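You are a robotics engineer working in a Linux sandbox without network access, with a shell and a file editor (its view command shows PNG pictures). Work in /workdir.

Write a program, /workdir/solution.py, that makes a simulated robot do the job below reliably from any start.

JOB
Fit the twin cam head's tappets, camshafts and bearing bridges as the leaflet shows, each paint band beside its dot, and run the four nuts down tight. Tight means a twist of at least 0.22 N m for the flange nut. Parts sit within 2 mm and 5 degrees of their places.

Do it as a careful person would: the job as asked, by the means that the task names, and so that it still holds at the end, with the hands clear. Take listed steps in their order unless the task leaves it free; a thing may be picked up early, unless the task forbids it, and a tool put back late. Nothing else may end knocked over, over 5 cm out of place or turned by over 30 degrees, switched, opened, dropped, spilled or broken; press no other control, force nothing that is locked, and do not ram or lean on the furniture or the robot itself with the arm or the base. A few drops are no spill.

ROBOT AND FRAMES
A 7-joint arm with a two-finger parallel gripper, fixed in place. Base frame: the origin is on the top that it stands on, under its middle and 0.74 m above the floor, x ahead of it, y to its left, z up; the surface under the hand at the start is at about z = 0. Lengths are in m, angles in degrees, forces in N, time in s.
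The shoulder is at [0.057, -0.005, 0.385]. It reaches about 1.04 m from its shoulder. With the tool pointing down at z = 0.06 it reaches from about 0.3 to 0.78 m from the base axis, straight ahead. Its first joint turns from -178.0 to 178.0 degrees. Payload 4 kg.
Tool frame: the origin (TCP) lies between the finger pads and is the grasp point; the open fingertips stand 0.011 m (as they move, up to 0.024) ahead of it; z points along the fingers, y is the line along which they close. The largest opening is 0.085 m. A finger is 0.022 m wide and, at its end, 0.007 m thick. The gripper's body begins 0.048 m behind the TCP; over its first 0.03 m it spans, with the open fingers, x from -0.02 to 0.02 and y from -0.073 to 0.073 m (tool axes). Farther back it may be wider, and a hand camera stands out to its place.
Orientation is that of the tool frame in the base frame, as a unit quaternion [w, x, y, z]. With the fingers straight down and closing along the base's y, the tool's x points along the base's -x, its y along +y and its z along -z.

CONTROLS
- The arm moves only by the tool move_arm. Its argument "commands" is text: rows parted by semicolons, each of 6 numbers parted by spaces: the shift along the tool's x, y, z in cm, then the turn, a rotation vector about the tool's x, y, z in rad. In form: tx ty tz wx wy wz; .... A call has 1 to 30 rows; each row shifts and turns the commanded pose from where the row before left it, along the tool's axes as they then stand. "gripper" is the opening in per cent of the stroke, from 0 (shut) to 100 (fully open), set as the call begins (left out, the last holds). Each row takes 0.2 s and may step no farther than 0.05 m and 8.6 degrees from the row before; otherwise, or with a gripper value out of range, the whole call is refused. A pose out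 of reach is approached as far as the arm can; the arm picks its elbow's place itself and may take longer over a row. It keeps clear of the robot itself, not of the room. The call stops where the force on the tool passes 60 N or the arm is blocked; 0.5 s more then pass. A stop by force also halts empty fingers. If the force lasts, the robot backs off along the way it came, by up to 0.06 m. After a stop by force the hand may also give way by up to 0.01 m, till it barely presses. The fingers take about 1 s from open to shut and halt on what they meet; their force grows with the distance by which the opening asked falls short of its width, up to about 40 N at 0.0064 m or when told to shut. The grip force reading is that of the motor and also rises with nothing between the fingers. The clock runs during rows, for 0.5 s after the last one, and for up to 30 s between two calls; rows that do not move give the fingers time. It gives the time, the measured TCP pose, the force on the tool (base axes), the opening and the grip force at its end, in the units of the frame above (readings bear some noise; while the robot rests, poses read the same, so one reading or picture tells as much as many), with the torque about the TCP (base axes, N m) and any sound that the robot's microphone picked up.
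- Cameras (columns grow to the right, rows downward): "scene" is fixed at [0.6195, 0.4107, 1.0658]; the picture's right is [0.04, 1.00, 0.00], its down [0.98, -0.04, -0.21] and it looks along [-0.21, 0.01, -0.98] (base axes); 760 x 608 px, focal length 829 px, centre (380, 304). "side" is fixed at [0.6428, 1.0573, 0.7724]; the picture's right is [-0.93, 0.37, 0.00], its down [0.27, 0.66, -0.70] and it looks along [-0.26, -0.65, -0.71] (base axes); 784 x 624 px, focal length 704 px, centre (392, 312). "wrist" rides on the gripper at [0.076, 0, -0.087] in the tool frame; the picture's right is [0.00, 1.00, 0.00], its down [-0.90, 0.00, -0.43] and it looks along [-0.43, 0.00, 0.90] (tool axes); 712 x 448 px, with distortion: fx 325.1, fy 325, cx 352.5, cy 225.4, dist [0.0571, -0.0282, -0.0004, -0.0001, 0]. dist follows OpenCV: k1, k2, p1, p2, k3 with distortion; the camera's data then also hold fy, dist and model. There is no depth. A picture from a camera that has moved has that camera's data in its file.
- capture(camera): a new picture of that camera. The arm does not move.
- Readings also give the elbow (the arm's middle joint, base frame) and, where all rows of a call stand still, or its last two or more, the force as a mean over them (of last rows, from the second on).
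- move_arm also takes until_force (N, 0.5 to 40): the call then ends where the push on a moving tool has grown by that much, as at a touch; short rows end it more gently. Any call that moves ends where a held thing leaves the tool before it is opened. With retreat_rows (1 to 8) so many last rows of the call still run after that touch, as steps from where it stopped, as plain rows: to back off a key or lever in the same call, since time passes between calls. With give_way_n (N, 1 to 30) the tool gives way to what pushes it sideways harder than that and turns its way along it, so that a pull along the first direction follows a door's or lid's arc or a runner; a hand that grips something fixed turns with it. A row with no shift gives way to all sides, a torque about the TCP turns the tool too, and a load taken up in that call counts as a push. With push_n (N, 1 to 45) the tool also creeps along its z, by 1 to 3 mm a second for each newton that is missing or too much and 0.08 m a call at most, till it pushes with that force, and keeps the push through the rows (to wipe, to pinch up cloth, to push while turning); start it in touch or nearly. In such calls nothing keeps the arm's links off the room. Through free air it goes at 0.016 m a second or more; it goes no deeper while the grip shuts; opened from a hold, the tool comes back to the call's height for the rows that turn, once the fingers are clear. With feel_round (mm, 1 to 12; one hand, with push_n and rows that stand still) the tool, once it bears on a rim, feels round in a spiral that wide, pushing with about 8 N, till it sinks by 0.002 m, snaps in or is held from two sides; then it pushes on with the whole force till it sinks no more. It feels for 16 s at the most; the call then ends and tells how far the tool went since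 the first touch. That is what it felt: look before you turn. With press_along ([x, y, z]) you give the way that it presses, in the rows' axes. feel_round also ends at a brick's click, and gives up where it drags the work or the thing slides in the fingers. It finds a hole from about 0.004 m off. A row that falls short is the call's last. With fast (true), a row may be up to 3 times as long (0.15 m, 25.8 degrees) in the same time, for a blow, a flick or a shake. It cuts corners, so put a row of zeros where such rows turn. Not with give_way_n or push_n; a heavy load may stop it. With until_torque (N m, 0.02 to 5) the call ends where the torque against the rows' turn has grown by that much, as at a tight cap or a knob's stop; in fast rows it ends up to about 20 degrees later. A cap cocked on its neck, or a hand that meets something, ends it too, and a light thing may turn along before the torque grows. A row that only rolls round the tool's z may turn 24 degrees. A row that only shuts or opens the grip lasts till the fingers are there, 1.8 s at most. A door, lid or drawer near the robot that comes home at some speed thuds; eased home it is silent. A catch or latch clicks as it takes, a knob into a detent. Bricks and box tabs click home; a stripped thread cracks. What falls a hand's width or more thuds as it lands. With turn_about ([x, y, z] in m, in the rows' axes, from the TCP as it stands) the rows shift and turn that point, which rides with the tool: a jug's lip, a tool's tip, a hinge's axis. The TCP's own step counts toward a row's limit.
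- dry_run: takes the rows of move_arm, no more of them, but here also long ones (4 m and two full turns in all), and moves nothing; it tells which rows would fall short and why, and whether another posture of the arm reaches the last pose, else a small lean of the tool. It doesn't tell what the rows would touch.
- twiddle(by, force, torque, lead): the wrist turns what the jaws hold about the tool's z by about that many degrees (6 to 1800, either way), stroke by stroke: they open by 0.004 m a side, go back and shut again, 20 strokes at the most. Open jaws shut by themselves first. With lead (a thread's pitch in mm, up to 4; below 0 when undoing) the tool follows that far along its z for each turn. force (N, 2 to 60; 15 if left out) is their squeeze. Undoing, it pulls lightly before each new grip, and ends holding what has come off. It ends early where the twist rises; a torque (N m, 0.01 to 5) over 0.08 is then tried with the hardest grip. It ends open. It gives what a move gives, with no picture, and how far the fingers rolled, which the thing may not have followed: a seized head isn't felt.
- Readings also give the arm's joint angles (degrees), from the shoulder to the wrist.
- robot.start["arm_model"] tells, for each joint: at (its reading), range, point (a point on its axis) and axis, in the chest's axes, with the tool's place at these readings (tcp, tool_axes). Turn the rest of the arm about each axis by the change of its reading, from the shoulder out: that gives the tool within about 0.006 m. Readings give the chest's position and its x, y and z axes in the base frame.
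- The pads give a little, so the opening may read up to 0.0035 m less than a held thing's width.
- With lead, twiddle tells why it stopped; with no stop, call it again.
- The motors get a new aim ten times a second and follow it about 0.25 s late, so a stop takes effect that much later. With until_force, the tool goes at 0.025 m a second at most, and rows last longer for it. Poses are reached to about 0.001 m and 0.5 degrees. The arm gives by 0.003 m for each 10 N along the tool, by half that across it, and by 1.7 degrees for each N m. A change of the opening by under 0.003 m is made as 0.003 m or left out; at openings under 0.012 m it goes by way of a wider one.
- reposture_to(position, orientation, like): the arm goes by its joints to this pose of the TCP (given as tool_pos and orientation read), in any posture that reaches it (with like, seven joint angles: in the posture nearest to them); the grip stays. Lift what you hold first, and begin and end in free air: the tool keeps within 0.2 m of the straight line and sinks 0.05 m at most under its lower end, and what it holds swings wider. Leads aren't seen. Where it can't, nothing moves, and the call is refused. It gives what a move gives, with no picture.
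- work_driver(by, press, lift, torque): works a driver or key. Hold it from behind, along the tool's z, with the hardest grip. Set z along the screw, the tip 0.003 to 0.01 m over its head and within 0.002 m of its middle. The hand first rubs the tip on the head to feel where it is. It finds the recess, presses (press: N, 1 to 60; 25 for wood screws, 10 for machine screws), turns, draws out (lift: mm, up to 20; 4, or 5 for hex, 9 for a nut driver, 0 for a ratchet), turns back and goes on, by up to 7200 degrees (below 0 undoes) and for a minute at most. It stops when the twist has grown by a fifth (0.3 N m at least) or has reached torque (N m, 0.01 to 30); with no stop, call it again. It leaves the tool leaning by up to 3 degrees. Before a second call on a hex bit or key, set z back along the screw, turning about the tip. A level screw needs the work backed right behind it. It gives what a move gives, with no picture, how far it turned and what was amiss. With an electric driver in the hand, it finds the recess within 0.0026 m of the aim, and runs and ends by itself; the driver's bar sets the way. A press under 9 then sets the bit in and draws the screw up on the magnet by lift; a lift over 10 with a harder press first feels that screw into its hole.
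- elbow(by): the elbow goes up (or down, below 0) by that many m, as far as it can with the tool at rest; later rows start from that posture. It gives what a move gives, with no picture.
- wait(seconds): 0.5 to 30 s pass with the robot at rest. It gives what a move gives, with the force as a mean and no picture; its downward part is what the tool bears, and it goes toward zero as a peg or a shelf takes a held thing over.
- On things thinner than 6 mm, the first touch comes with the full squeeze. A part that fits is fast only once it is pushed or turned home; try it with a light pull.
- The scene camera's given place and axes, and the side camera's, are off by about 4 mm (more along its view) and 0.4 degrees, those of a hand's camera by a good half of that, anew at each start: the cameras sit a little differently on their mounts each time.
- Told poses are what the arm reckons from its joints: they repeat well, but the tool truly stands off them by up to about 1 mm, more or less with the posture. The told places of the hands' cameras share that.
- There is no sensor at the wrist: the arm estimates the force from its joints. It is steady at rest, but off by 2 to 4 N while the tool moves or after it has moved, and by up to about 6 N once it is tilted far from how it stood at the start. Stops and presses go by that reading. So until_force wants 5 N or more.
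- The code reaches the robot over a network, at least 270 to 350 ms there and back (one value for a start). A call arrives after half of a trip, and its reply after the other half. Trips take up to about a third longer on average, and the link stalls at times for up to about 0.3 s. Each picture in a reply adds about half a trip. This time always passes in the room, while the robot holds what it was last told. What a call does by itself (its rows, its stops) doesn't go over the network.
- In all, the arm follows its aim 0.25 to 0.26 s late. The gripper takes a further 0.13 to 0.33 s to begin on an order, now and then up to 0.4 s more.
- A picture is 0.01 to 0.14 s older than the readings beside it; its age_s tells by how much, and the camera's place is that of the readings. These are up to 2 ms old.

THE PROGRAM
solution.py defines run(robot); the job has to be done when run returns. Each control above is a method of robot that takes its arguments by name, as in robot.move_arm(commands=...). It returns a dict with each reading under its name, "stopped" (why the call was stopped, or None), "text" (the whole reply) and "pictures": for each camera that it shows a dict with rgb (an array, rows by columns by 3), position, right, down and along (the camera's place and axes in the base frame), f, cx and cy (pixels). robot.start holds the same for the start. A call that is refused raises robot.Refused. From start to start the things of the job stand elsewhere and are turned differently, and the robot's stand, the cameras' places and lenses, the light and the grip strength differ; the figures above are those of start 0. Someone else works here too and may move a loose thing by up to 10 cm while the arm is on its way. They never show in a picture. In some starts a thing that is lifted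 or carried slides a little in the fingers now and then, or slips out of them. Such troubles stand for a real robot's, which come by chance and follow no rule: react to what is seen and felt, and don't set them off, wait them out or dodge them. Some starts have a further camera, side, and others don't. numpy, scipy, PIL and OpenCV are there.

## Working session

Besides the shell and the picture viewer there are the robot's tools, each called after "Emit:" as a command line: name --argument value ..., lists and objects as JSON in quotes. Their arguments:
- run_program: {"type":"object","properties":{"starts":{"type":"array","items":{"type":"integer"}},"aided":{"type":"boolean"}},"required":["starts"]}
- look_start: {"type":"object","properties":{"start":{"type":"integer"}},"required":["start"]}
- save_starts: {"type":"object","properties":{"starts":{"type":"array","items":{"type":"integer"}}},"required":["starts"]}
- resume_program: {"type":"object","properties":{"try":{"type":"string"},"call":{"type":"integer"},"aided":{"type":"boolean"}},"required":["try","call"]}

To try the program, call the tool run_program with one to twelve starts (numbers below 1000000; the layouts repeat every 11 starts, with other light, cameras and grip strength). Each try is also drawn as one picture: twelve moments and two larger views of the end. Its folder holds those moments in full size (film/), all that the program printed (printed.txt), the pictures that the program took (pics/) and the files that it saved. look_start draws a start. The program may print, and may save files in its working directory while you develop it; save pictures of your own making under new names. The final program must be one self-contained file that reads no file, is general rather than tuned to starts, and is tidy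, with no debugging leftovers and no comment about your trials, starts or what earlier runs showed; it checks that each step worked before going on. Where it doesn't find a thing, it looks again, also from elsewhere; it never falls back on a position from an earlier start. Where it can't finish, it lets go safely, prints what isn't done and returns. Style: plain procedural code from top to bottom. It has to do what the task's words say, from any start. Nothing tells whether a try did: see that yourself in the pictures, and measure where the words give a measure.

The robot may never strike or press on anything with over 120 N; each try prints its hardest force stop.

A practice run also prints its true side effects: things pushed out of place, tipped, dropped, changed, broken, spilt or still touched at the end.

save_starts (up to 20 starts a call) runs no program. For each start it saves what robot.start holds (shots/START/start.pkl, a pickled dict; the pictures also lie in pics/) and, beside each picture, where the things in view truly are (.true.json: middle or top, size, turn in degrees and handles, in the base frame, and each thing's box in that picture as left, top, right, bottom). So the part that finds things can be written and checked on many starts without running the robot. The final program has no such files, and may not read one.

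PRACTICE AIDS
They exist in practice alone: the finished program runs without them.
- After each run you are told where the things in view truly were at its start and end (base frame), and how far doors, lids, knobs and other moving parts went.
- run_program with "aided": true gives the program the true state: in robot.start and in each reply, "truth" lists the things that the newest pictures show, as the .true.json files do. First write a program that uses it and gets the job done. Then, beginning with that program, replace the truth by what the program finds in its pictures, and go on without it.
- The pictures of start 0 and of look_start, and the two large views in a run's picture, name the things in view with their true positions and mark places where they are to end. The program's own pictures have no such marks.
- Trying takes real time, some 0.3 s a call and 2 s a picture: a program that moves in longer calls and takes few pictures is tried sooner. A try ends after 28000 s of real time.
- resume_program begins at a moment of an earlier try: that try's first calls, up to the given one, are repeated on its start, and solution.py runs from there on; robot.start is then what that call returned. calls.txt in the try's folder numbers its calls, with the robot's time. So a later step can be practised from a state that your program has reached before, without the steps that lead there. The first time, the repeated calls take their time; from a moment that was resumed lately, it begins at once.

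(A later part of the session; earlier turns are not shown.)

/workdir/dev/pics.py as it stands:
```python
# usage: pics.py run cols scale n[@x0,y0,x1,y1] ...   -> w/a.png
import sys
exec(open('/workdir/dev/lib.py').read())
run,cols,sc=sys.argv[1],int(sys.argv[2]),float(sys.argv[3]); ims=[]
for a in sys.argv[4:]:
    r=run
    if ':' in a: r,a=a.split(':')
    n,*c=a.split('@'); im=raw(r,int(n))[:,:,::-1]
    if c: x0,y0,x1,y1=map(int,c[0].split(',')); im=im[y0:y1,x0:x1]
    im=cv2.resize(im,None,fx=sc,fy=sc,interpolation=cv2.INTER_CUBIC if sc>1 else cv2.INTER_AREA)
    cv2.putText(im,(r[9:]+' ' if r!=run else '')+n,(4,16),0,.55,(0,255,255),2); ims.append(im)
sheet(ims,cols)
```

```bash
cd /workdir && sed -n '575,760p' runs/015_start0/log.txt | grep -v "pic wrist" | cut -c1-190 | awk 'NR>14' | head -110
```

```text
  #336 t591.3 1r <[316.5 296.8 132.4] y-155.6 l[-0.1 -0.1]> e[-0.1  0.   0. ] F[ 0.5  0.6 -0.7] T0.03 g21.2/0 j7 116 gap=0.0210 
  #337 t592.4 1r <[316.2 296.5 136.2] y-155.6 l[-0.1 -0.1]> e[-0.4 -0.3 -0.2] F[ 0.1  1.4 -2.3] T0.02 g21.2/0 j7 117  
  #339 t595.6 8r <[316.6 297.  137.1] y114.3 l[ 0.2 -0. ]> e[0.5 0.4 0.9] F[ 1.1  0.9 -1.8] T-0.06 g21.2/0 j7 53  
  < fit find_nut {nut <[316.6 296.6 113.2] y24.5> n91 s0.84 m0.64 d[-0.3  0.  -0. ] [-0. -0.  2.]}
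  < find_nut  <[316.6 296.6 113.2] y24.5>
  #341 t597.9 4r <[316.1 296.4 133.4] y84.8 l[0.2 0. ]> e[-0.4 -0.2  0.2] F[ 1.8  0.6 -0.7] T0.05 g21.2/0 j7 32  
  #342 t599.5 1r <[316.5 296.5 133.3] y84.6 l[0.2 0. ]> e[-0.  -0.1  0.1] F[ 1.8  0.8 -0.4] T0.01 g13.3/40 j7 32 gap=0 
  #343 t600.8 2r <[316.5 296.4 133.3] y81.8 l[0.2 0. ]> e[-0.  -0.2  0.1] F[ 0.2  1.8 -1.2] T0.14 g12.7/39 j7 30  
  #344 t602.0 2r <[316.5 296.4 133.3] y78.9 l[ 0.1 -0.1]> e[-0.  -0.2  0.1] F[-1.   1.7  0.4] T0.32 g12.7/40 j7 28  
  #345 t603.3 2r <[316.5 296.5 133.3] y76.2 l[ 0.1 -0.1]> e[-0.  -0.1  0.1] F[-0.2  1.6 -1. ] T0.26 g12.7/40 j7 26  
  #346 t604.6 2r <[316.5 296.5 133.3] y73.3 l[ 0.1 -0.1]> e[-0.  -0.1  0.1] F[ 0.8  0.6 -2.2] T0.28 g13.3/40 j7 24  
  #347 t605.8 2r <[316.5 296.5 133.3] y70.3 l[ 0.1 -0.1]> e[-0.  -0.1  0.1] F[ 0.3  0.8 -2.3] T0.39 g13.3/39 j7 22  
  #348 t607.1 2r <[316.5 296.5 133.3] y67.2 l[ 0.1 -0.1]> e[-0.  -0.1  0.1] F[-0.3  1.4 -1.9] T0.39 g13.3/40 j7 20  
  #349 t608.3 2r <[316.5 296.6 133.3] y64.4 l[ 0.1 -0.1]> e[-0.  -0.   0.1] F[ 1.5 -0.6 -2.2] T0.38 g13.7/40 j7 18  
  #350 t609.6 2r <[316.6 296.7 133.3] y61.0 l[ 0.1 -0.1]> e[0.1 0.1 0.1] F[ 1.2  0.7 -1.4] T0.27 g14.0/39 j7 16  
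  #351 t610.9 2r <[316.5 296.5 133.3] y58.3 l[ 0.1 -0.1]> e[-0.  -0.1  0.1] F[-1.5  0.4 -1.3] T0.28 g14.0/40 j7 14  
  #352 t612.1 2r <[316.8 296.8 133.6] y55.3 l[0.1 0.1]> e[0.3 0.2 0.4] F[ 0.8  0.7 -1.2] T0.20 g14.4/40 j7 12  
  #353 t613.9 1r <[316.8 296.8 133.6] y54.7 l[0.1 0.1]> e[0.3 0.2 0.4] F[ 0.5  1.4 -1.6] T-0.01 g21.2/0 j7 11 gap=0.0210 
  #354 t615.2 2r <[316.8 296.6 168.4] y54.7 l[0.2 0. ]> e[ 0.3 -0.   0.2] F[ 1.7  0.5 -2.6] T0.03 g21.2/0 j7 11  
< run_down  True
> fit_part nut <[-102.5   47.3  120. ] y0.0>
  < plan_for  {grip=<[ 0.   0.  19.5] y0.0 l[0. 0.]> take=<[432.  153.2  19. ] y5.8> put=<[-102.5   47.3  120. ] y30.0>}
  > pick {nut <[432.  153.2  19. ] y5.8> n54 s1.00 m0.74 d[ 0.2 -0.5  0. ] [ 0.  -0.  -0.2]} {grip=<[ 0.   0.  19.5] y0.0 l[0. 0.]> take=<[432.  153.2  19. ] y5.8> put=<[-102.5   47.3  120. 
    #357 t618.4 8r <[432.4 152.9 170.5] y5.8 l[-0.1  0.1]> e[ 0.5 -0.2  0.5] F[ 2.   2.  -1.1] T0.04 g21.2/0 j7 0  
    < fit pick {nut <[431.6 152.7  19. ] y5.9> n53 s0.98 m0.75 d[-0.4 -0.4  0. ] [0.  0.  0.1]}
    #359 t620.6 4r <[431.4 152.6  74.2] y5.8 l[-0.2  0. ]> e[-0.2 -0.1 -0.3] F[ 0.   1.8 -1.8] T0.06 g21.2/0 j7 4  
    < fit pick {nut <[431.3 152.7  19.7] y5.9> n103 s0.95 m0.79 d[-0.3  0.   0.7] [-0.  0. -0.]}
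    #361 t623.8 9r <[431.6 153.4  39.7] y5.8 l[-0.1  0. ]> e[0.3 0.7 0.5] F[ 2.7 -0.2 -1.8] T0.06 g21.2/0 j7 6 until_force=7 
    < lower_to  0.0005
    #362 t625.5 1r <[431.6 153.3  40. ] y5.8 l[-0.1  0. ]> e[0.3 0.6 0.8] F[ 2.8 -0.3 -1.6] T0.05 g12.7/40 j7 6 gap=0 
  < pick  True
  > insert <[-102.5   47.3  120. ] y30.0>
    #363 t629.7 13r <[300.4 390.6 170.5] y40.2 l[ 0.1 -0. ]> e[ 0.2 -0.2  0.5] F[ 0.9  1.4 -1.1] T-0.08 g12.7/40 j7 -10  
    < fit measure_held {nut <[299.9 390.  150.4] y40.2> n26 s1.00 m0.73 d[-0.6  0.4  0.1] [0. 0. 0.]}
    < fit track_head {head <[409.6 361.7   0. ] y10.2> n83 s0.89 m0.68 d[ 0.  -0.1  0. ] [-0.  -0.  -0.1]}
    #365 t631.5 2r <[301.6 389.9 154.9] y40.2 l[0. 0.]> e[ 0.6 -0.9 -0.3] F[ 0.9  0.6 -1.5] T-0.01 g12.7/40 j7 -9  
    < fit measure_held {nut <[301.3 389.6 135.3] y40.2> n26 s1.00 m0.73 d[0.  0.2 0.1] [0. 0. 0.]}
    < fit track_head {head <[409.9 361.5   0. ] y10.1> n72 s0.89 m0.67 d[ 0.2 -0.2  0. ] [ 0.   0.  -0.1]}
    #367 t633.2 1r <[302.1 390.6 148. ] y40.2 l[ 0.1 -0. ]> e[ 0.8 -0.1 -0.2] F[ 2.1  1.  -2. ] T0.04 g12.7/40 j7 -9  
    OFFSET 968.2986737710913
    #368 t634.2 1r <[300.8 388.5 148. ] y40.2 l[ 0.1 -0. ]> e[ 0.1 -0.7 -0.2] F[ 1.7  1.5 -1.4] T0.03 g12.7/40 j7 -9  
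    #369 t635.7 3r <[300.2 389.9 140.5] y40.2 l[0.1 0.1]> e[-0.5  0.7  0.3] F[-1.   5.6 -2.3] T0.04 g12.7/40 j7 -8 until_force=8 
    < lower_to  0.0003
  < insert  True
  #370 t637.5 1r <[301.3 388.8 140.6] y40.2 l[-0.3 -0. ]> e[ 0.6 -0.4  0.4] F[ 1.2  1.6 -2. ] T-0.02 g21.2/0 j7 -8 gap=0.0210 
  #371 t638.7 2r <[301.4 389.  176. ] y40.2 l[-0.3 -0. ]> e[ 0.7 -0.2  0.8] F[ 0.1  1.4 -2.1] T-0.06 g21.2/0 j7 -9  
  < fit track_head {head <[409.8 361.2   0. ] y10.1> n90 s0.94 m0.68 d[-0.1 -0.3  0. ] [-0. -0. -0.]}
  < fit height_over {nut <[300.3 390.2 121.7] y-19.8> n51 s0.94 m0.77 d[0.  0.5 1.7] [ -0.    0.  -59.9]}
  < height_over  0.0017
< fit_part  True
> run_down <[-102.5   47.3  120. ] y0.0>
  #373 t641.0 4r <[301.7 390.  144.2] y10.2 l[-0.  -0.1]> e[1.1 0.1 0.2] F[-0.3  1.8 -2.9] T-0.07 g21.2/0 j7 -31  
  #375 t645.0 13r <[301.1 389.5 144.2] y179.4 l[0.1 0.1]> e[ 0.6 -0.3  0.3] F[ 0.3  1.  -1.7] T-0.03 g21.2/0 j7 96  
  < fit find_nut {nut <[299.8 390.1 120.8] y40.5> n106 s1.00 m0.71 d[-0.4  0.8  0.8] [-0.   0.   0.4]}
  < find_nut  <[299.8 390.1 120.8] y40.5>
  #377 t647.6 6r <[300.2 389.7 140.8] y-139.3 l[0. 0.]> e[ 0.5 -0.5 -0. ] F[ 0.9  1.3 -3. ] T0.03 g21.2/0 j7 128  
  #378 t649.4 1r <[299.5 390.2 140.8] y-139.4 l[ 0.1 -0.1]> e[-0.2  0.  -0. ] F[-0.3  2.4 -2.5] T0.04 g12.7/39 j7 127 gap=0 
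  #379 t654.5 21r <[300.  389.9 139.9] y-75.0 l[ 0.1 -0.2]> e[ 0.3 -0.3  0.1] F[ 1.7  0.9 -2.4] T-0.10 g12.7/40 j7 -96 until_torque=0.2000 
  #380 t655.8 1r <[300.  389.9 139.9] y-74.8 l[ 0.1 -0.3]> e[ 0.3 -0.3  0.1] F[ 1.7  1.2 -2.3] T-0.08 g21.2/0 j7 -96 gap=0.0210 
  #381 t656.9 1r <[299.8 390.  144.3] y-74.8 l[ 0.1 -0.2]> e[ 0.1 -0.2  0.5] F[ 1.6  1.3 -2.6] T-0.02 g21.2/0 j7 -96  
  #383 t661.8 17r <[300.4 389.7 144. ] y158.9 l[-0.1  0.1]> e[ 0.6 -0.3  0.2] F[ 0.8  1.8 -3.4] T0.08 g21.2/0 j7 75  
  < fit find_nut {nut <[300.  390.  119.8] y-135.6> n103 s0.95 m0.76 d[-0.   0.3 -0.3] [ 0.   0.  -1.1]}
  < find_nut  <[300.  390.  119.8] y-135.6>
  #385 t665.2 9r <[300.5 389.6 139.2] y-135.4 l[ 0.1 -0. ]> e[ 0.4 -0.3 -0.6] F[ 1.1  2.2 -1. ] T0.11 g21.2/0 j7 127  
  #386 t666.9 1r <[299.7 390.4 139.4] y-135.4 l[ 0.  -0.3]> e[-0.4  0.5 -0.4] F[-0.3  3.6 -0.8] T0.08 g12.7/40 j7 127 gap=0 
  #387 t672.0 21r <[300.1 390.3 138.5] y-70.6 l[-0.2  0. ]> e[ 0.   0.4 -0.3] F[ 0.   2.7 -2.6] T-0.06 g12.7/40 j7 -95 until_torque=0.2000 
  #388 t673.4 1r <[300.1 390.3 138.4] y-70.5 l[0. 0.]> e[ 0.   0.4 -0.4] F[ 0.7  2.5 -2.7] T-0.06 g21.2/0 j7 -95 gap=0.0210 
  #389 t674.5 1r <[299.9 390.3 142.8] y-70.5 l[-0.2  0. ]> e[-0.2  0.4  0. ] F[ 1.4  0.6 -1.9] T-0.05 g21.2/0 j7 -95  
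  #391 t679.5 17r <[300.1 389.7 142.7] y163.1 l[-0.   0.1]> e[ 0.1 -0.3  0. ] F[ 0.5  0.7 -1.6] T-0.04 g21.2/0 j7 78  
  < fit find_nut {nut <[300.  390.1 118.6] y50.0> n102 s0.94 m0.75 d[ 0.1  0.1 -0.4] [-0.  -0.  -0.2]}
  < find_nut  <[300.  390.1 118.6] y50.0>
  #393 t682.8 9r <[300.4 390.1 138. ] y-129.9 l[0. 0.]> e[ 0.4  0.1 -0.6] F[ 1.   1.3 -1.7] T-0.03 g21.2/0 j7 131  
  #394 t684.5 1r <[299.8 390.4 138.1] y-129.9 l[-0.  -0.1]> e[-0.2  0.4 -0.5] F[-1.   1.5 -1.6] T-0.04 g12.7/39 j7 131 gap=0 
  #395 t691.2 21r <[299.7 390.1 137.2] y-68.7 l[0.  0.2]> e[-0.3  0.1 -0.4] F[ 2.6  0.6 -2.4] T-0.05 g12.7/40 j7 -92 until_torque=0.2000 
  #396 t693.0 1r <[299.7 390.2 137.2] y-68.5 l[0.1 0.2]> e[-0.3  0.2 -0.4] F[ 2.6  0.9 -2.4] T-0.03 g21.2/0 j7 -92 gap=0.0210 
  #397 t694.1 1r <[299.9 389.6 141.1] y-68.5 l[0.1 0.2]> e[-0.1 -0.4 -0.5] F[ 0.8  1.  -2.5] T-0.06 g21.2/0 j7 -92  
  #399 t698.9 17r <[300.6 389.5 140.8] y161.9 l[-0.   0.1]> e[ 0.7 -0.5 -0.7] F[ 0.5  0.5 -2. ] T0.09 g21.2/0 j7 78  
  < fit find_nut {nut <[299.9 390.1 117.6] y-129.1> n102 s0.94 m0.75 d[ 0.  -0.1 -0.2] [0.  0.  1.9]}
  < find_nut  <[299.9 390.1 117.6] y-129.1>
  #401 t702.1 9r <[300.2 389.8 137.8] y-128.8 l[0. 0.]> e[ 0.3 -0.3  0.3] F[ 2.   1.4 -2. ] T0.05 g21.2/0 j7 133  
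  #402 t703.8 1r <[299.6 390.5 137.5] y-129.0 l[-0.  -0.1]> e[-0.3  0.4 -0. ] F[-0.3  2.9 -0.9] T0.04 g12.7/40 j7 133 gap=0 
  #403 t709.1 22r <[299.8 390.4 136.7] y-70.5 l[ 0.2 -0.1]> e[-0.1  0.3  0.2] F[ 0.7  2.3 -0.9] T-0.02 g12.7/40 j7 -94 until_torque=0.2000 
  #404 t710.5 1r <[299.8 390.4 136.7] y-70.5 l[ 0.1 -0.1]> e[-0.1  0.3  0.2] F[ 1.3  2.  -1.1] T-0.02 g21.2/0 j7 -94 gap=0.0210 
  #405 t711.6 1r <[299.8 390.  140.7] y-70.5 l[ 0.1 -0.1]> e[-0.1 -0.1  0.2] F[ 1.4  1.2 -1.3] T-0.06 g21.2/0 j7 -95  
  #407 t717.2 17r <[299.1 389.5 139.4] y162.3 l[0.2 0. ]> e[-0.8 -0.5 -1.2] F[ 1.3  1.2 -2.4] T-0.06 g21.2/0 j7 78  
  < fit find_nut {nut <[300.  390.1 116.4] y49.8> n105 s0.97 m0.80 d[ 0.1 -0.1 -0.3] [-0.  -0.  -1.2]}
  < find_nut  <[300.  390.1 116.4] y49.8>
  #409 t720.4 9r <[299.6 389.9 135.8] y-130.2 l[ 0.1 -0.2]> e[-0.5 -0.2 -0.6] F[ 1.7  2.2 -2.3] T-0.08 g21.2/0 j7 131  
  #410 t721.9 1r <[299.5 390.  135.8] y-130.1 l[-0.  -0.1]> e[-0.6 -0.1 -0.6] F[ 1.5  2.6 -2.1] T-0.09 g12.7/40 j7 131 gap=0 
  #411 t726.3 21r <[299.9 389.7 135.3] y94.6 l[0.2 0.3]> e[-0.2 -0.4 -0.1] F[-0.7  0.8 -1.5] T-0.10 g12.7/40 j7 30 until_torque=0.2000 stopped in row 12: the torque grew by the amount asked;
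  #412 t727.8 1r <[299.9 389.7 135.3] y94.6 l[0.2 0.3]> e[0. 0. 0.] F[ 0.   0.9 -2.2] T-0.10 g21.2/0 j7 30 gap=0.0210 
  #413 t728.8 1r <[299.8 389.6 139.9] y94.6 l[0.2 0.3]> e[-0.1 -0.1  0.6] F[ 1.3  1.2 -2.7] T-0.16 g21.2/0 j7 30  
  #415 t731.9 8r <[299.7 390.1 139.9] y4.6 l[-0.4  0.2]> e[-0.4  0.5  0.2] F[ 1.5 -0.3 -1.6] T0.08 g21.2/0 j7 -37  
  < fit find_nut {nut <[300.  389.9 116.3] y-24.4> n108 s1.00 m0.85 d[ 0.  -0.2  0.2] [-0.   0.   2.8]}
  < find_nut  <[300.  389.9 116.3] y-24.4>
  #417 t734.1 4r <[299.3 390.2 135.9] y-24.6 l[0.1 0. ]> e[-0.6  0.3 -0.3] F[ 1.   1.2 -2.2] T0.03 g21.2/0 j7 -60  
  #418 t735.8 1r <[299.3 390.1 135.9] y-24.5 l[0.1 0. ]> e[-0.6  0.2 -0.3] F[ 0.7  0.9 -2.2] T0.01 g13.3/40 j7 -60 gap=0 
  #419 t737.0 2r <[299.4 390.1 135.9] y-27.5 l[ 0.  -0.1]> e[-0.5  0.2 -0.3] F[ 0.2  0.7 -2.4] T0.06 g13.3/40 j7 -62  
  #420 t738.3 2r <[299.4 390.1 135.9] y-30.5 l[ 0.  -0.1]> e[-0.5  0.2 -0.3] F[ 1.6  1.  -1.5] T0.04 g13.3/40 j7 -64  
  #421 t739.5 2r <[299.4 390.1 135.9] y-33.4 l[ 0.  -0.1]> e[-0.5  0.2 -0.3] F[ 1.2  1.1 -2.4] T-0.02 g13.3/39 j7 -66  
  #422 t740.8 2r <[299.4 390.2 135.9] y-36.4 l[ 0.  -0.1]> e[-0.5  0.3 -0.3] F[ 1.9  0.9 -2. ] T0.03 g13.3/40 j7 -69  
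  #423 t742.0 2r <[299.5 390.2 135.9] y-39.2 l[ 0.  -0.1]> e[-0.4  0.3 -0.3] F[ 1.3  2.9 -1.4] T-0.04 g13.3/40 j7 -71  
  #424 t743.3 2r <[299.5 390.2 135.8] y-42.5 l[ 0.  -0.1]> e[-0.4  0.3 -0.4] F[ 1.2  1.7 -1.6] T-0.02 g13.3/40 j7 -74  
  #425 t745.3 2r <[299.6 390.2 135.9] y-45.2 l[ 0.  -0.1]> e[-0.3  0.3 -0.3] F[-0.2  2.7 -3.2] T-0.14 g13.3/40 j7 -76  
  #426 t746.6 2r <[299.7 390.2 135.9] y-48.3 l[-0.1 -0.4]> e[-0.2  0.3 -0.3] F[-1.1  2.5 -2.5] T-0.12 g12.7/40 j7 -78  
  #427 t747.8 2r <[299.7 390.2 135.9] y-51.3 l[-0.1 -0.3]> e[-0.2  0.3 -0.3] F[-2.   3.6 -4.8] T-0.08 g12.7/40 j7 -80  
  #428 t749.1 2r <[299.7 390.2 135.9] y-54.3 l[ 0.1 -0.1]> e[-0.2  0.3 -0.3] F[-1.7  0.  -4.2] T0.01 g12.7/40 j7 -83  
  #429 t750.4 2r <[299.7 390.2 135.9] y-57.4 l[-0.1 -0.2]> e[-0.2  0.3 -0.3] F[ 0.5  1.6 -4.4] T0.00 g12.7/40 j7 -85  
  #430 t751.6 2r <[299.8 390.2 135.9] y-60.4 l[-0.1 -0.2]> e[-0.1  0.3 -0.3] F[ 1.3  0.9 -4.5] T0.02 g12.7/40 j7 -88  
  #431 t752.9 2r <[299.8 390.2 135.8] y-63.5 l[-0.1 -0.2]> e[-0.1  0.3 -0.4] F[ 1.3  1.2 -5.7] T-0.01 g12.7/40 j7 -90  
```

```bash
cd /workdir && grep -n "fit_part bridge" -A200 runs/015_start2/log.txt | grep -v "pic wrist" | cut -c1-230 | head -75
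```

```text
399:> fit_part bridge <[-102.5    0.   104. ] y90.0>
400-  #238 t321.4 1r <[340.2 341.1 137.1] y-11.1 l[0.2 0.1]> e[-0.4 -0.  -0.5] F[ 0.9 -0.1  0. ] T-0.22 g22.1/0 j7 -75 gap=0.0220 
401-  < plan_for  {grip=<[ 0.   0.  15.9] y0.0 l[0. 0.]> take=<[ 94.6 353.1  23. ] y-7.9> put=<[-102.5    0.   104. ] y90.0>}
402-  > pick {bridge <[ 94.6 353.1  23. ] y172.1> n108 s1.00 m0.85 d[-0. -0.  0.] [ 0.  -0.  -0.4]} {grip=<[ 0.   0.  15.9] y0.0 l[0. 0.]> take=<[ 94.6 353.1  23. ] y-7.9> put=<[-102.5    0.   104. ] y90.0>}
403-    #241 t325.2 10r <[ 93.9 353.3 170.1] y-8.1 l[0.3 0.1]> e[-0.8  0.2  0.1] F[2.8 1.6 0.3] T-0.05 g22.1/0 j7 -105  
405-    < fit pick {bridge <[ 94.6 353.3  23.3] y-7.9> n108 s1.00 m0.87 d[-0.   0.2  0.3] [ 0.  0. -0.]}
406-    #243 t327.4 4r <[ 94.4 353.3  74.7] y-7.7 l[0.2 0.2]> e[-0.2 -0.1 -0.5] F[ 1.2  1.6 -0.6] T-0.12 g22.1/0 j7 -108  
408-    < fit pick {bridge <[ 94.7 353.2  24. ] y-7.9> n216 s1.00 m0.87 d[ 0.  -0.1  0.7] [-0.  0.  0.]}
409-    #245 t330.7 9r <[ 94.8 353.3  39.7] y-7.7 l[0.2 0.2]> e[ 0.1  0.1 -0.3] F[ 1.6 -1.3  0.6] T-0.17 g22.1/0 j7 -108 until_force=7 
410-    < lower_to  -0.0003
411-    #246 t332.3 1r <[ 94.8 353.2  40. ] y-7.7 l[0.2 0.2]> e[ 0.1 -0.   0. ] F[ 1.8 -1.   0.7] T-0.20 g15.8/38 j7 -108 gap=0 
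412-  < pick  True
413-  > insert <[-102.5    0.   104. ] y90.0>
414-    #247 t336.8 18r <[443.9 291.9 169.9] y-100.9 l[-0.   0.3]> e[ 0.3 -0.5 -0.1] F[ 0.7 -0.4 -1.9] T-0.09 g15.8/37 j7 -130  
416-    < fit measure_held {bridge <[443.6 292.1 154. ] y-101.0> n47 s0.84 m0.57 d[0.2 0.2 0.2] [0.  0.1 0. ]}
417-    < fit track_head {head <[342.9 312.3   0. ] y168.9> n104 s0.95 m0.70 d[ 0.1 -0.   0. ] [ 0.  0. -0.]}
418-    #249 t338.6 1r <[442.7 292.7 160.6] y-100.9 l[-0.1  0.2]> e[-0.6  0.1 -0.1] F[-0.9  0.3 -2.6] T-0.10 g15.8/38 j7 -130  
420-    < fit measure_held {bridge <[442.6 292.5 145.2] y-101.0> n53 s0.93 m0.64 d[0.1 0.1 0.1] [ 0. -0.  0.]}
421-    < fit track_head {head <[342.9 312.1   0. ] y168.9> n87 s0.92 m0.69 d[-0.1  0.1  0. ] [ 0. -0. -0.]}
422-    #251 t340.2 1r <[443.3 291.9 153.3] y-100.7 l[-0.1  0.2]> e[-0.  -0.5 -0.4] F[-0.1  1.3  0.9] T-0.14 g15.8/37 j7 -130  
423-    #252 t342.9 9r <[443.8 292.2 120.7] y-101.0 l[0.2 0.3]> e[ 0.5 -0.2  1. ] F[ 1.9 -0.2  3.4] T-0.31 g15.8/38 j7 -129 until_force=8 
424-    < lower_to  0.0010
425-  < insert  True
426-  #253 t344.4 1r <[443.4 292.1 119.1] y-101.0 l[0.2 0.3]> e[ 0.1 -0.3 -0.6] F[ 1.   0.1 -0.5] T-0.16 g22.1/0 j7 -129 gap=0.0220 
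427-  #254 t345.6 2r <[443.9 292.  154.5] y-101.0 l[0.2 0.3]> e[ 0.6 -0.4 -0.2] F[ 3.1 -0.9 -0.5] T-0.07 g22.1/0 j7 -130  
429-  < fit track_head {head <[343.1 312.2   0. ] y168.9> n97 s0.83 m0.62 d[-0.2 -0.1  0. ] [ 0. -0. -0.]}
430-  < fit height_over {bridge <[443.9 292.  105.5] y-101.1> n82 s0.76 m0.61 d[0.4 0.3 1.5] [ 0.  0. -0.]}
431-  < height_over  0.0015
432-< fit_part  True
433:> fit_part bridge <[102.5   0.  104. ] y90.0>
434-  < plan_for  None
435-  > survey [ 99.1 386.9  23. ] ..
436-    #256 t349.8 12r <[105.2 378.9 252.5] y-45.5 l[0.1 0.3]> e[-1.  -0.7 -0.4] F[0.7 0.4 0.4] T-0.08 g22.1/0 j7 -132  
438-    < parts_in  [{bridge <[ 99.5 386.6  23. ] y172.2> n108 s1.00 m0.85 d[-0.1 -0.3  0. ] [-0.  -0.   0.2]}]
439-  < survey  None
440-  < plan_for  None
441-  > survey [ 99.5 386.6  23. ] ..
442-    #258 t352.6 1r <[105.7 378.8 252.3] y-47.0 l[0.  0.3]> e[-0.7 -0.3 -0.6] F[0.8 1.9 0.8] T-0.10 g22.1/0 j7 -133  
444-    < parts_in  [{bridge <[ 99.4 386.8  23. ] y-7.9> n108 s1.00 m0.86 d[-0.2  0.   0. ] [0.  0.  0.1]}]
445-  < survey  None
446-  < plan_for  None
447-  > survey [ 99.4 386.8  23. ] ..
448-    #260 t355.3 1r <[105.9 378.9 253.4] y-48.7 l[-0.1 -0.3]> e[-0.3 -0.2  0.5] F[-1.5  2.2 -0.5] T-0.16 g22.1/0 j7 -134  
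450-    < parts_in  [{bridge <[ 99.5 386.7  23. ] y172.2> n108 s1.00 m0.87 d[-0.2 -0.1  0. ] [-0.  -0.   0.2]}]
451-  < survey  None
452-< fit_part  False
453-#262 t357.8 1r <[105.8 379.  250.1] y-48.7 l[-0.2 -0.2]> e[-0.4 -0.1  0.1] F[-0.3  1.   0.1] T-0.02 g22.1/0 j7 -134  
454-END mount [-0.3  1.7 -5.1] [-0.1 -2.5 -1.2] balance [101.3 100.4  98.3]
```

```bash
cd /workdir && grep -n "fit_part nut" -A200 runs/015_start7/log.txt | grep -v "pic wrist" | cut -c1-200 | awk 'NR<8 || NR>20' | head -62; echo; grep -n "fit_part nut" -A200 runs/015_start9/log.txt | cut -c1-200 | head -48
```

```text
450:> fit_part nut <[-102.5  -47.3  120. ] y0.0>
451-  < plan_for  {grip=<[ 0.   0.  19.5] y0.0 l[0. 0.]> take=<[545.3 385.5  19. ] y17.6> put=<[-102.5  -47.3  120. ] y105.0>}
452-  > pick {nut <[545.3 385.5  19. ] y17.6> n42 s0.78 m0.61 d[ 0.8 -0.4  0. ] [ 0.  -0.  -0.4]} {grip=<[ 0.   0.  19.5] y0.0 l[0. 0.]> take=<[545.3 385.5  19. ] y17.6> put=<[-102.5  -47.3  120. ] y1
453-    #239 t360.4 22r <[545.7 385.4 169.6] y17.4 l[0.  0.1]> e[ 0.4 -0.1 -0.4] F[-2.4  0.4  1.9] T0.11 g22.0/0 j7 -39  
455-    < fit pick {nut <[544.4 385.7  19. ] y17.9> n51 s0.94 m0.67 d[-0.8  0.4  0. ] [0.  0.  0.4]}
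456-    #241 t362.7 4r <[544.1 386.2  74.4] y18.1 l[-0.2  0. ]> e[-0.3  0.5 -0.1] F[-2.1  0.   0.7] T0.31 g22.0/0 j7 -41  
458-    < fit pick {nut <[544.5 385.5  19.1] y18.5> n101 s0.94 m0.72 d[ 0.  -0.1  0.1] [-0.   0.   0.6]}
474-    < lower_to  -0.0001
475-  < insert  True
476-  #251 t378.5 1r <[244.8 433.9 139.4] y-1.9 l[-0.3 -0.2]> e[ 0.3  0.3 -0.2] F[-1.8 -0.2  1.5] T0.20 g21.2/0 j7 -92 gap=0.0210 
477-  #252 t379.8 2r <[244.3 433.3 174.7] y-1.9 l[-0.2 -0. ]> e[-0.2 -0.3  0.1] F[-2.7 -1.5 -0.9] T-0.05 g21.2/0 j7 -90  
479-  < fit track_head {head <[259.  321.6   0. ] y-107.1> n164 s0.88 m0.67 d[-0.1  0.1 -0. ] [0.  0.  0.1]}
480-  < fit height_over {nut <[244.  434.  120.3] y-2.7> n51 s0.94 m0.68 d[0.  0.5 0.3] [ 0.   0.  -0.6]}
481-  < height_over  0.0003
482-< fit_part  True
483-> run_down <[-102.5  -47.3  120. ] y0.0>
484-  #254 t381.9 3r <[244.2 433.8 143.6] y12.9 l[-0.  -0.2]> e[ 0.2  0.4 -0.4] F[-3.1  0.3  1.8] T0.23 g21.2/0 j7 -81  
486-  #256 t387.2 16r <[243.5 433.8 143.2] y-127.6 l[-0.1 -0.2]> e[-0.5  0.3 -0.7] F[-4.7 -1.9  1.5] T0.17 g21.2/0 j7 110  
488-  < fit find_nut {nut <[243.8 434.3 120.5] y-60.6> n100 s0.93 m0.83 d[-0.8  0.3  0.5] [ 0.   0.  -1.5]}
489-  < find_nut  <[243.8 434.3 120.5] y-60.6>
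490-  #258 t388.9 1r <[243.8 434.3 140.7] y-120.7 l[-0.2 -0.1]> e[-0.   0.1  0.2] F[-2.7  1.1  1.3] T0.24 g21.2/0 j7 117  
491-  #259 t390.7 1r <[243.9 434.1 140.6] y-120.3 l[-0.2 -0.1]> e[ 0.1 -0.1  0.1] F[-1.9  0.2  2.3] T0.20 g13.3/33 j7 117 gap=0 
492-  #260 t395.8 21r <[244.3 433.9 138.9] y-46.0 l[0.1 0.3]> e[ 0.5 -0.3 -0.6] F[-1.6 -1.4  2. ] T0.21 g12.8/32 j7 -92 until_torque=0.2000 
493-  #261 t397.6 1r <[244.1 434.9 139.8] y-45.9 l[-0.  -0.3]> e[0.3 0.7 0.3] F[-2.2  0.3  2. ] T-0.02 g21.2/0 j7 -92 gap=0.0210 
494-  #262 t398.7 1r <[243.7 434.7 143.9] y-45.9 l[-0.  -0.3]> e[-0.1  0.5  0.4] F[-2.3 -0.9  0.9] T-0.09 g21.2/0 j7 -92  
496-  #264 t403.6 17r <[243.6 434.3 143.5] y-174.8 l[-0.1 -0.3]> e[-0.2 -0.1  0. ] F[-2.4  0.6  1.6] T0.10 g21.2/0 j7 84  
498-  < fit find_nut {nut <[243.9 434.5 119.5] y134.5> n105 s0.97 m0.72 d[ 0.1 -0.2 -0.2] [-0.  -0.  -3.4]}
499-  < find_nut  <[243.9 434.5 119.5] y134.5>
500-  #267 t413.4 37r <[244.  434.2 140.1] y-105.5 l[-0.1  0.1]> e[ 0.1 -0.3  0.6] F[-1.6  0.8  2. ] T0.06 g21.2/0 j7 -139  
501-  #268 t415.1 1r <[246.3 434.7 142.9] y-105.7 l[-0.3  0.2]> e[2.4 0.2 3.4] F[0.6 1.2 3.6] T0.02 g2.9/6 j7 -140 gap=0 
502-  #269 t417.2 3r <[244.4 434.3 142.1] y-133.7 l[-0.3 -0. ]> e[ 0.5 -0.2  3.6] F[-2.5 -3.2 17.2] T0.02 g0.0/23 j7 -155 until_torque=0.2000 
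503-  #270 t419.1 1r <[244.7 434.3 142. ] y-133.7 l[0. 0.]> e[ 0.8 -0.2  3.5] F[-3.4  0.4  0.7] T0.04 g20.9/0 j7 -155 gap=0.0210 
504-  #271 t420.3 1r <[243.4 434.3 143.4] y-133.7 l[0. 0.]> e[-0.5 -0.2  0.9] F[-2.8  0.8  0. ] T0.13 g20.9/0 j7 -155  
506-  #273 t426.1 21r <[243.9 435.  143.2] y159.6 l[-0.2 -0. ]> e[0.  0.6 0.6] F[-3.8  0.2  3.2] T0.10 g20.9/0 j7 63  
508-  < fit find_nut {nut <[243.7 434.7 119.8] y177.0> n105 s0.97 m0.79 d[ 0.3 -0.2  0.3] [-0.   0.   3.7]}
509-  < find_nut  <[243.7 434.7 119.8] y177.0>
510-  #275 t429.6 10r <[244.1 434.7 139.6] y-122.8 l[-0.1 -0.1]> e[ 0.4 -0.  -0.2] F[-3.2  0.5  2.3] T0.04 g20.9/0 j7 127  
511-  #276 t431.1 1r <[243.8 434.9 139.6] y-122.8 l[-0.2 -0. ]> e[ 0.1  0.2 -0.2] F[-3.4  0.5  2.4] T-0.02 g12.8/33 j7 127 gap=0 
512-  #277 t439.5 21r <[243.8 434.4 138.6] y-57.5 l[-0.2  0.3]> e[ 0.1 -0.3 -0.2] F[-0.5  0.   3.6] T0.05 g12.8/33 j7 -93 until_torque=0.2000 
513-  #278 t441.4 1r <[243.8 434.4 138.6] y-57.2 l[-0.2  0.3]> e[ 0.1 -0.3 -0.2] F[-0.9 -0.1  3.4] T0.06 g21.2/0 j7 -93 gap=0.0210 
514-  #279 t442.5 1r <[243.8 434.5 142.7] y-57.2 l[-0.2  0.3]> e[ 0.1 -0.2 -0.1] F[-1.9  0.4  3.5] T-0.10 g21.2/0 j7 -93  
516-  #281 t447.4 17r <[243.5 434.4 143. ] y173.9 l[-0.1 -0.2]> e[-0.2 -0.3  0.3] F[-1.9 -2.4  4.1] T-0.02 g21.2/0 j7 82  
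518-  < fit find_nut {nut <[243.7 434.4 118.5] y3.0> n101 s0.94 m0.75 d[ 0.  -0.3 -0.6] [0.  0.  3.5]}
519-  < find_nut  <[243.7 434.4 118.5] y3.0>
520-  #283 t450.8 9r <[243.2 434.6 138.8] y-116.8 l[-0.  -0.3]> e[-0.5  0.2  0.3] F[-2.  -0.7  0.7] T0.12 g21.2/0 j7 137  
521-  #284 t452.3 1r <[243.6 434.4 138.7] y-116.9 l[-0.  -0.3]> e[-0.1 -0.   0.2] F[-1.7 -0.9  0.8] T0.13 g12.8/33 j7 137 gap=0 
522-  #285 t457.6 22r <[243.9 434.4 137. ] y-62.2 l[0.1 0.1]> e[ 0.2 -0.  -0.5] F[-2.9  0.8  3.3] T0.07 g12.8/33 j7 -96 until_torque=0.2000 
523-  #286 t459.1 1r <[243.9 434.4 137. ] y-62.2 l[0.1 0.1]> e[ 0.2 -0.  -0.5] F[-2.5  0.7  3.4] T0.07 g21.2/0 j7 -96 gap=0.0210 
524-  #287 t460.3 1r <[243.7 434.5 141.2] y-62.2 l[-0.1  0.1]> e[-0.   0.1 -0.3] F[-2.2  2.1  0.8] T-0.10 g21.2/0 j7 -96  
526-  #289 t465.3 17r <[243.2 434.5 140.9] y172.0 l[0. 0.]> e[-0.5  0.  -0.5] F[-2.4  0.9  2.7] T0.11 g21.2/0 j7 80  
528-  < fit find_nut {nut <[243.7 434.6 117.2] y177.6> n101 s0.94 m0.75 d[ 0.  -0.2 -0.4] [-0.  -0.  -0.3]}
529-  < find_nut  <[243.7 434.6 117.2] y177.6>
530-  #291 t468.6 9r <[243.6 434.6 136.4] y-122.1 l[-0.1 -0.2]> e[-0.1  0.  -0.8] F[-1.6 -0.6  1.1] T0.12 g21.2/0 j7 132  
531-  #292 t470.1 1r <[243.8 434.5 137.5] y-122.3 l[-0.1 -0.2]> e[ 0.1 -0.1  0.3] F[-2.3 -0.9  1.3] T0.08 g12.8/33 j7 132 gap=0 
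532-  #293 t475.3 21r <[243.9 434.3 135.8] y-62.1 l[ 0.2 -0. ]> e[ 0.2 -0.3 -0.4] F[-2.6 -1.9  2.3] T0.06 g12.8/32 j7 -96 until_torque=0.2000 
533-  #294 t476.9 1r <[243.9 434.2 135.8] y-62.1 l[0.1 0.1]> e[ 0.2 -0.4 -0.4] F[-2.8 -1.2  2.3] T0.06 g21.2/0 j7 -96 gap=0.0210 
534-  #295 t478.0 1r <[244.  434.6 139.9] y-62.0 l[0.1 0.1]> e[ 0.3  0.  -0.3] F[-2.2 -0.5  1.8] T-0.05 g21.2/0 j7 -97  
536-  #297 t482.9 17r <[243.8 434.6 139.3] y172.7 l[ 0.  -0.1]> e[ 0.1  0.  -0.9] F[-2.7  2.2  1.3] T0.16 g21.2/0 j7 78  
538-  < fit find_nut {nut <[243.6 434.6 116.3] y-2.6> n100 s0.93 m0.76 d[-0.1 -0.  -0.1] [0.  0.  0.1]}
539-  < find_nut  <[243.6 434.6 116.3] y-2.6>
540-  #299 t486.3 9r <[243.4 434.8 136.2] y-122.3 l[-0.1 -0.1]> e[-0.2  0.2 -0.1] F[-3.2  0.1  1. ] T0.19 g21.2/0 j7 131  
541-  #300 t487.7 1r <[243.6 434.7 136.1] y-122.4 l[0. 0.]> e[-0.   0.1 -0.2] F[-2.8  0.1  1.1] T0.14 g13.3/33 j7 131 gap=0 

478:> fit_part nut <[-102.5  -47.3  120. ] y0.0>
479-  < plan_for  {grip=<[ 0.   0.  19.5] y0.0 l[0. 0.]> take=<[ 649.9 -128.7   19. ] y54.4> put=<[-102.5  -47.3  120. ] y45.0>}
480-  > pick {nut <[ 649.9 -128.7   19. ] y54.4> n52 s0.96 m0.63 d[-0.4 -0.2  0. ] [ 0.  -0.   0.4]} {grip=<[ 0.   0.  19.5] y0.0 l[0. 0.]> take=<[ 649.9 -128.7   19. ] y54.4> put=<[-102.5  -47.3  120
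481-    #241 t357.1 9r <[ 650.1 -129.2  169.8] y54.5 l[0.2 0.3]> e[ 0.2 -0.5 -0.2] F[-2.2  2.2 -1.4] T-0.05 g21.9/0 j7 56  
482-    #242 pic wrist settle[-0.   0.3 -0.4] e[ 0.1 -0.2 -0.3]
483-    < fit pick {nut <[ 649.4 -128.9   19. ] y54.3> n52 s0.96 m0.76 d[-0.4  0.3  0. ] [ 0.   0.  -0.1]}
484-    #243 t359.3 4r <[ 649.1 -129.2   73.8] y54.6 l[0.2 0.3]> e[-0.3 -0.3 -0.6] F[-0.9  0.4  0.1] T-0.01 g21.9/0 j7 55  
485-    #244 pic wrist settle[0.3 0.2 0.7] e[-0.  -0.2  0.1]
486-    < fit pick {nut <[ 649.5 -129.1   19.5] y54.1> n101 s0.94 m0.81 d[-0.1 -0.2  0.5] [ 0.   0.  -0.2]}
487-    #245 t362.6 9r <[ 649.3 -128.6   39.2] y54.1 l[0.1 0.2]> e[-0.3  0.5  0.2] F[-0.2  0.5 -0.5] T0.21 g21.9/0 j7 54 until_force=7 
488-    < lower_to  0.0002
489-    #246 t364.1 1r <[ 649.4 -128.7   39.7] y54.1 l[0.3 0.3]> e[-0.2  0.4  0.7] F[ 0.2  0.6 -0.4] T0.21 g12.7/36 j7 54 gap=0 
490-  < pick  True
491-  > insert <[-102.5  -47.3  120. ] y45.0>
492-    #247 t367.7 14r <[378.5 -54.2 170.7] y50.4 l[0.5 0.3]> e[-0.   0.1  0.7] F[-1.   0.1 -1.1] T-0.05 g12.7/36 j7 44  
493-    #248 pic wrist settle[ 0.2  0.  -0.1] e[0.2 0.1 0.4]
494-    < fit measure_held {nut <[378.3 -54.9 150.5] y50.4> n22 s1.00 m0.82 d[-0.7  0.1  0.1] [ 0.  0. -0.]}
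495-    < fit track_head {head <[476.5   2.6   0. ] y5.1> n95 s0.85 m0.68 d[0.1 0.9 0. ] [-0.   0.  -0.1]}
496-    #249 t369.6 2r <[378.9 -52.3 155.7] y50.4 l[0.5 0.2]> e[-0.1  0.5  0.7] F[-1.4 -0.1  0.3] T0.01 g12.7/36 j7 42  
497-    #250 pic wrist settle[-0.   0.1  0.4] e[-0.1  0.5  0.9]
498-    < fit measure_held {nut <[378.5 -52.9 136.2] y50.4> n23 s1.00 m0.81 d[0.  0.  0.1] [ 0.  0. -0.]}
499-    < fit track_head {head <[476.6   2.7   0. ] y5.1> n70 s0.73 m0.68 d[0.2 0.  0. ] [-0.   0.  -0.1]}
500-    #251 t371.2 1r <[379.2 -52.5 148.5] y50.1 l[0.4 0.3]> e[0.1 0.1 0.5] F[-1.8  0.3  1.6] T0.14 g12.7/36 j7 42  
501-    #252 t372.7 3r <[378.4 -53.5 140.4] y49.9 l[0.2 0.3]> e[-0.7 -0.9  0.4] F[  0.1  -3.6 -10.3] T0.19 g12.7/36 j7 41 until_force=8 
502-    < lower_to  0.0004
503-  < insert  True
504-  #253 t374.1 1r <[379.2 -52.7 139.9] y49.9 l[0.2 0.4]> e[ 0.1 -0.1 -0.1] F[-1.4  0.5 -0.1] T0.16 g21.3/0 j7 41 gap=0.0210 
505-  #254 t375.5 2r <[379.6 -52.7 175.5] y49.8 l[0.3 0.4]> e[ 0.5 -0.1  0.5] F[-1.3  2.3 -1.3] T-0.17 g21.3/0 j7 43  
506-  #255 pic wrist settle[-0.5  0.3 -0.3] e[-0.   0.1  0.1]
507-  < fit track_head {head <[476.6   2.7   0. ] y5.0> n81 s0.84 m0.69 d[-0. -0.  0.] [-0.  0. -0.]}
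508-  < fit height_over {nut <[378.4 -53.3 122.4] y50.8> n51 s0.94 m0.84 d[-0.   0.2  2.4] [0.  0.  0.8]}
509-  < height_over  0.0024
510-< fit_part  True
511-> run_down <[-102.5  -47.3  120. ] y0.0>
512-  #256 t377.6 3r <[379.  -53.5 144.2] y64.9 l[0.1 0.1]> e[ 0.4 -0.   0.2] F[-0.9  0.6 -0.1] T0.16 g21.3/0 j7 50  
513-  #257 pic wrist settle[-0.1 -0.3  0.2] e[ 0.3 -0.3  0.3]
514-  #258 t380.4 7r <[379.2 -53.4 144.6] y152.9 l[-0.2 -0.3]> e[0.5 0.  0.5] F[-1.3  0.4 -1.7] T0.07 g21.3/0 j7 112  
515-  #259 pic wrist settle[-0.2 -0.1 -0.3] e[ 0.3 -0.   0.2]
516-  < fit find_nut {nut <[378.1 -53.4 121.4] y47.2> n93 s0.88 m0.65 d[-0.3  0.4  1.4] [ 0.  -0.   0.1]}
517-  < find_nut  <[378.1 -53.4 121.4] y47.2>
518-  #260 t382.2 2r <[377.8 -53.2 141.5] y167.3 l[-0.1  0.1]> e[-0.3  0.1  0.1] F[-1.3  0.6  0.3] T-0.04 g21.3/0 j7 123  
519-  #261 t384.4 1r <[378.  -53.4 143.8] y167.1 l[-0.2  0.1]> e[-0.1 -0.1  2.4] F[-1.4 -0.4  0.4] T-0.07 g0.0/26 j7 123 gap=0 stopped in row 1: the held thing left the tool; the commanded pose is now
520-  #262 t389.3 21r <[378.2 -53.9 143.2] y-88.2 l[0.2 0.3]> e[ 0.2 -0.5  0.4] F[-2.6 -0.9  1.3] T-0.04 g0.0/26 j7 -48 until_torque=0.2000 stopped in row 19: the held thing left the tool; the command
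521-  #263 t390.9 1r <[378.2 -53.9 143.2] y-88.4 l[0.2 0.3]> e[0. 0. 0.] F[-0.8  0.1 -0.9] T-0.04 g20.8/0 j7 -48 gap=0.0210 
522-  #264 t392.0 1r <[377.9 -54.  147.4] y-88.4 l[0.2 0.3]> e[-0.3 -0.1  0.2] F[-1.   0.1 -1.4] T-0.22 g20.8/0 j7 -49  
523-  #265 pic wrist settle[ 0.   0.  -0.1] e[-0. -0.  0.]
524-  #266 t395.0 8r <[378.2 -54.  147.3] y1.8 l[ 0.2 -0.2]> e[ 0.3 -0.   0. ] F[-0.2  0.6 -0.7] T-0.16 g20.8/0 j7 10  
525-  #267 pic wrist settle[-0.1  0.2 -0.1] e[ 0.1  0.1 -0. ]
```

```bash
cd /workdir && tail -8 runs/015_start9/log.txt | cut -c1-200; tail -22 runs/015_start7/log.txt | cut -c1-170 | head -8; python3 dev/pics.py 015_start9 4 2.4 250@280,220,430,350 255@280,170,430,300 259@280,220,430,350 267@280,220,430,350 015_start0:240@280,220,430,350 015_start0:245@280,170,430,300 015_start0:249@280,220,430,350 015_start0:340@280,220,430,350
```

```text
  #297 t434.6 2r <[377.7 -54.3 142.9] y-109.2 l[-0.2  0.1]> e[-0.2 -0.4  1.9] F[-0.1 -0.8  1.6] T0.04 g0.0/26 j7 -62  
  #298 t435.9 2r <[377.6 -54.  142.8] y-112.6 l[-0.2 -0.1]> e[-0.3 -0.1  1.8] F[-1.6  1.9  4.8] T-0.17 g0.0/26 j7 -64  
  #299 t437.2 2r <[377.8 -53.8 142.8] y-115.7 l[0. 0.]> e[-0.1  0.1  1.8] F[-1.  2.  8.] T-0.08 g0.0/26 j7 -67  
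  #300 t439.5 1r <[377.3 -53.7 142.9] y-115.7 l[-0.2 -0.1]> e[-0.6  0.2  1.9] F[-1.4  1.5 -1.4] T-0.16 g20.8/0 j7 -66 gap=0.0210 
  #301 t440.8 2r <[378.  -54.3 175.6] y-115.7 l[-0.3  0. ]> e[ 0.1 -0.4 -0.4] F[-1.1  2.2 -1.8] T-0.16 g20.8/0 j7 -72  
< run_down  False
#302 t442.2 3r <[377.6 -54.  249.5] y-115.6 l[-0.3  0. ]> e[-0.3 -0.1 -0.5] F[-1.4  1.5 -2.2] T-0.19 g20.8/0 j7 -84  
END mount [-0.9  2.1  4.2] [2.1 0.2 0.4] balance [ 96.8 100.5 102.9]
  #330 t536.2 2r <[243.9 434.6 134.7] y29.2 l[0.3 0.1]> e[ 0.1 -0.1 -0.4] F[-3.5  2.4  3.8] T0.16 g12.8/32 j7 -26  
  #331 t537.5 2r <[243.9 434.6 134.7] y26.5 l[ 0.2 -0.1]> e[ 0.1 -0.1 -0.4] F[-1.7  0.7  3. ] T0.19 g12.8/32 j7 -28  
  #332 t538.7 2r <[243.9 434.6 134.7] y23.5 l[ 0.2 -0. ]> e[ 0.1 -0.1 -0.4] F[-2.3  1.6  1.9] T0.08 g12.8/32 j7 -30  
  #333 t540.0 2r <[243.9 434.6 134.7] y20.5 l[ 0.2 -0. ]> e[ 0.1 -0.1 -0.4] F[-3.5  2.3  2.5] T0.12 g12.8/33 j7 -32  
  #334 t541.4 2r <[243.9 434.6 134.7] y17.2 l[ 0.2 -0. ]> e[ 0.1 -0.1 -0.4] F[-3.6  1.5  3.3] T0.22 g12.8/33 j7 -35  
  #335 t542.7 2r <[243.9 434.6 134.7] y14.5 l[ 0.2 -0. ]> e[ 0.1 -0.1 -0.4] F[-2.8  1.1  1.9] T0.24 g12.8/33 j7 -37  
  #336 t544.0 2r <[243.9 434.6 134.7] y11.4 l[ 0.2 -0. ]> e[ 0.1 -0.1 -0.4] F[-1.1  1.3  0.9] T0.20 g12.8/33 j7 -39  
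  #337 t545.4 2r <[243.9 434.5 134.7] y8.3 l[ 0.2 -0. ]> e[ 0.1 -0.2 -0.4] F[-2.   0.5  0.7] T0.09 g12.8/32 j7 -42  
```

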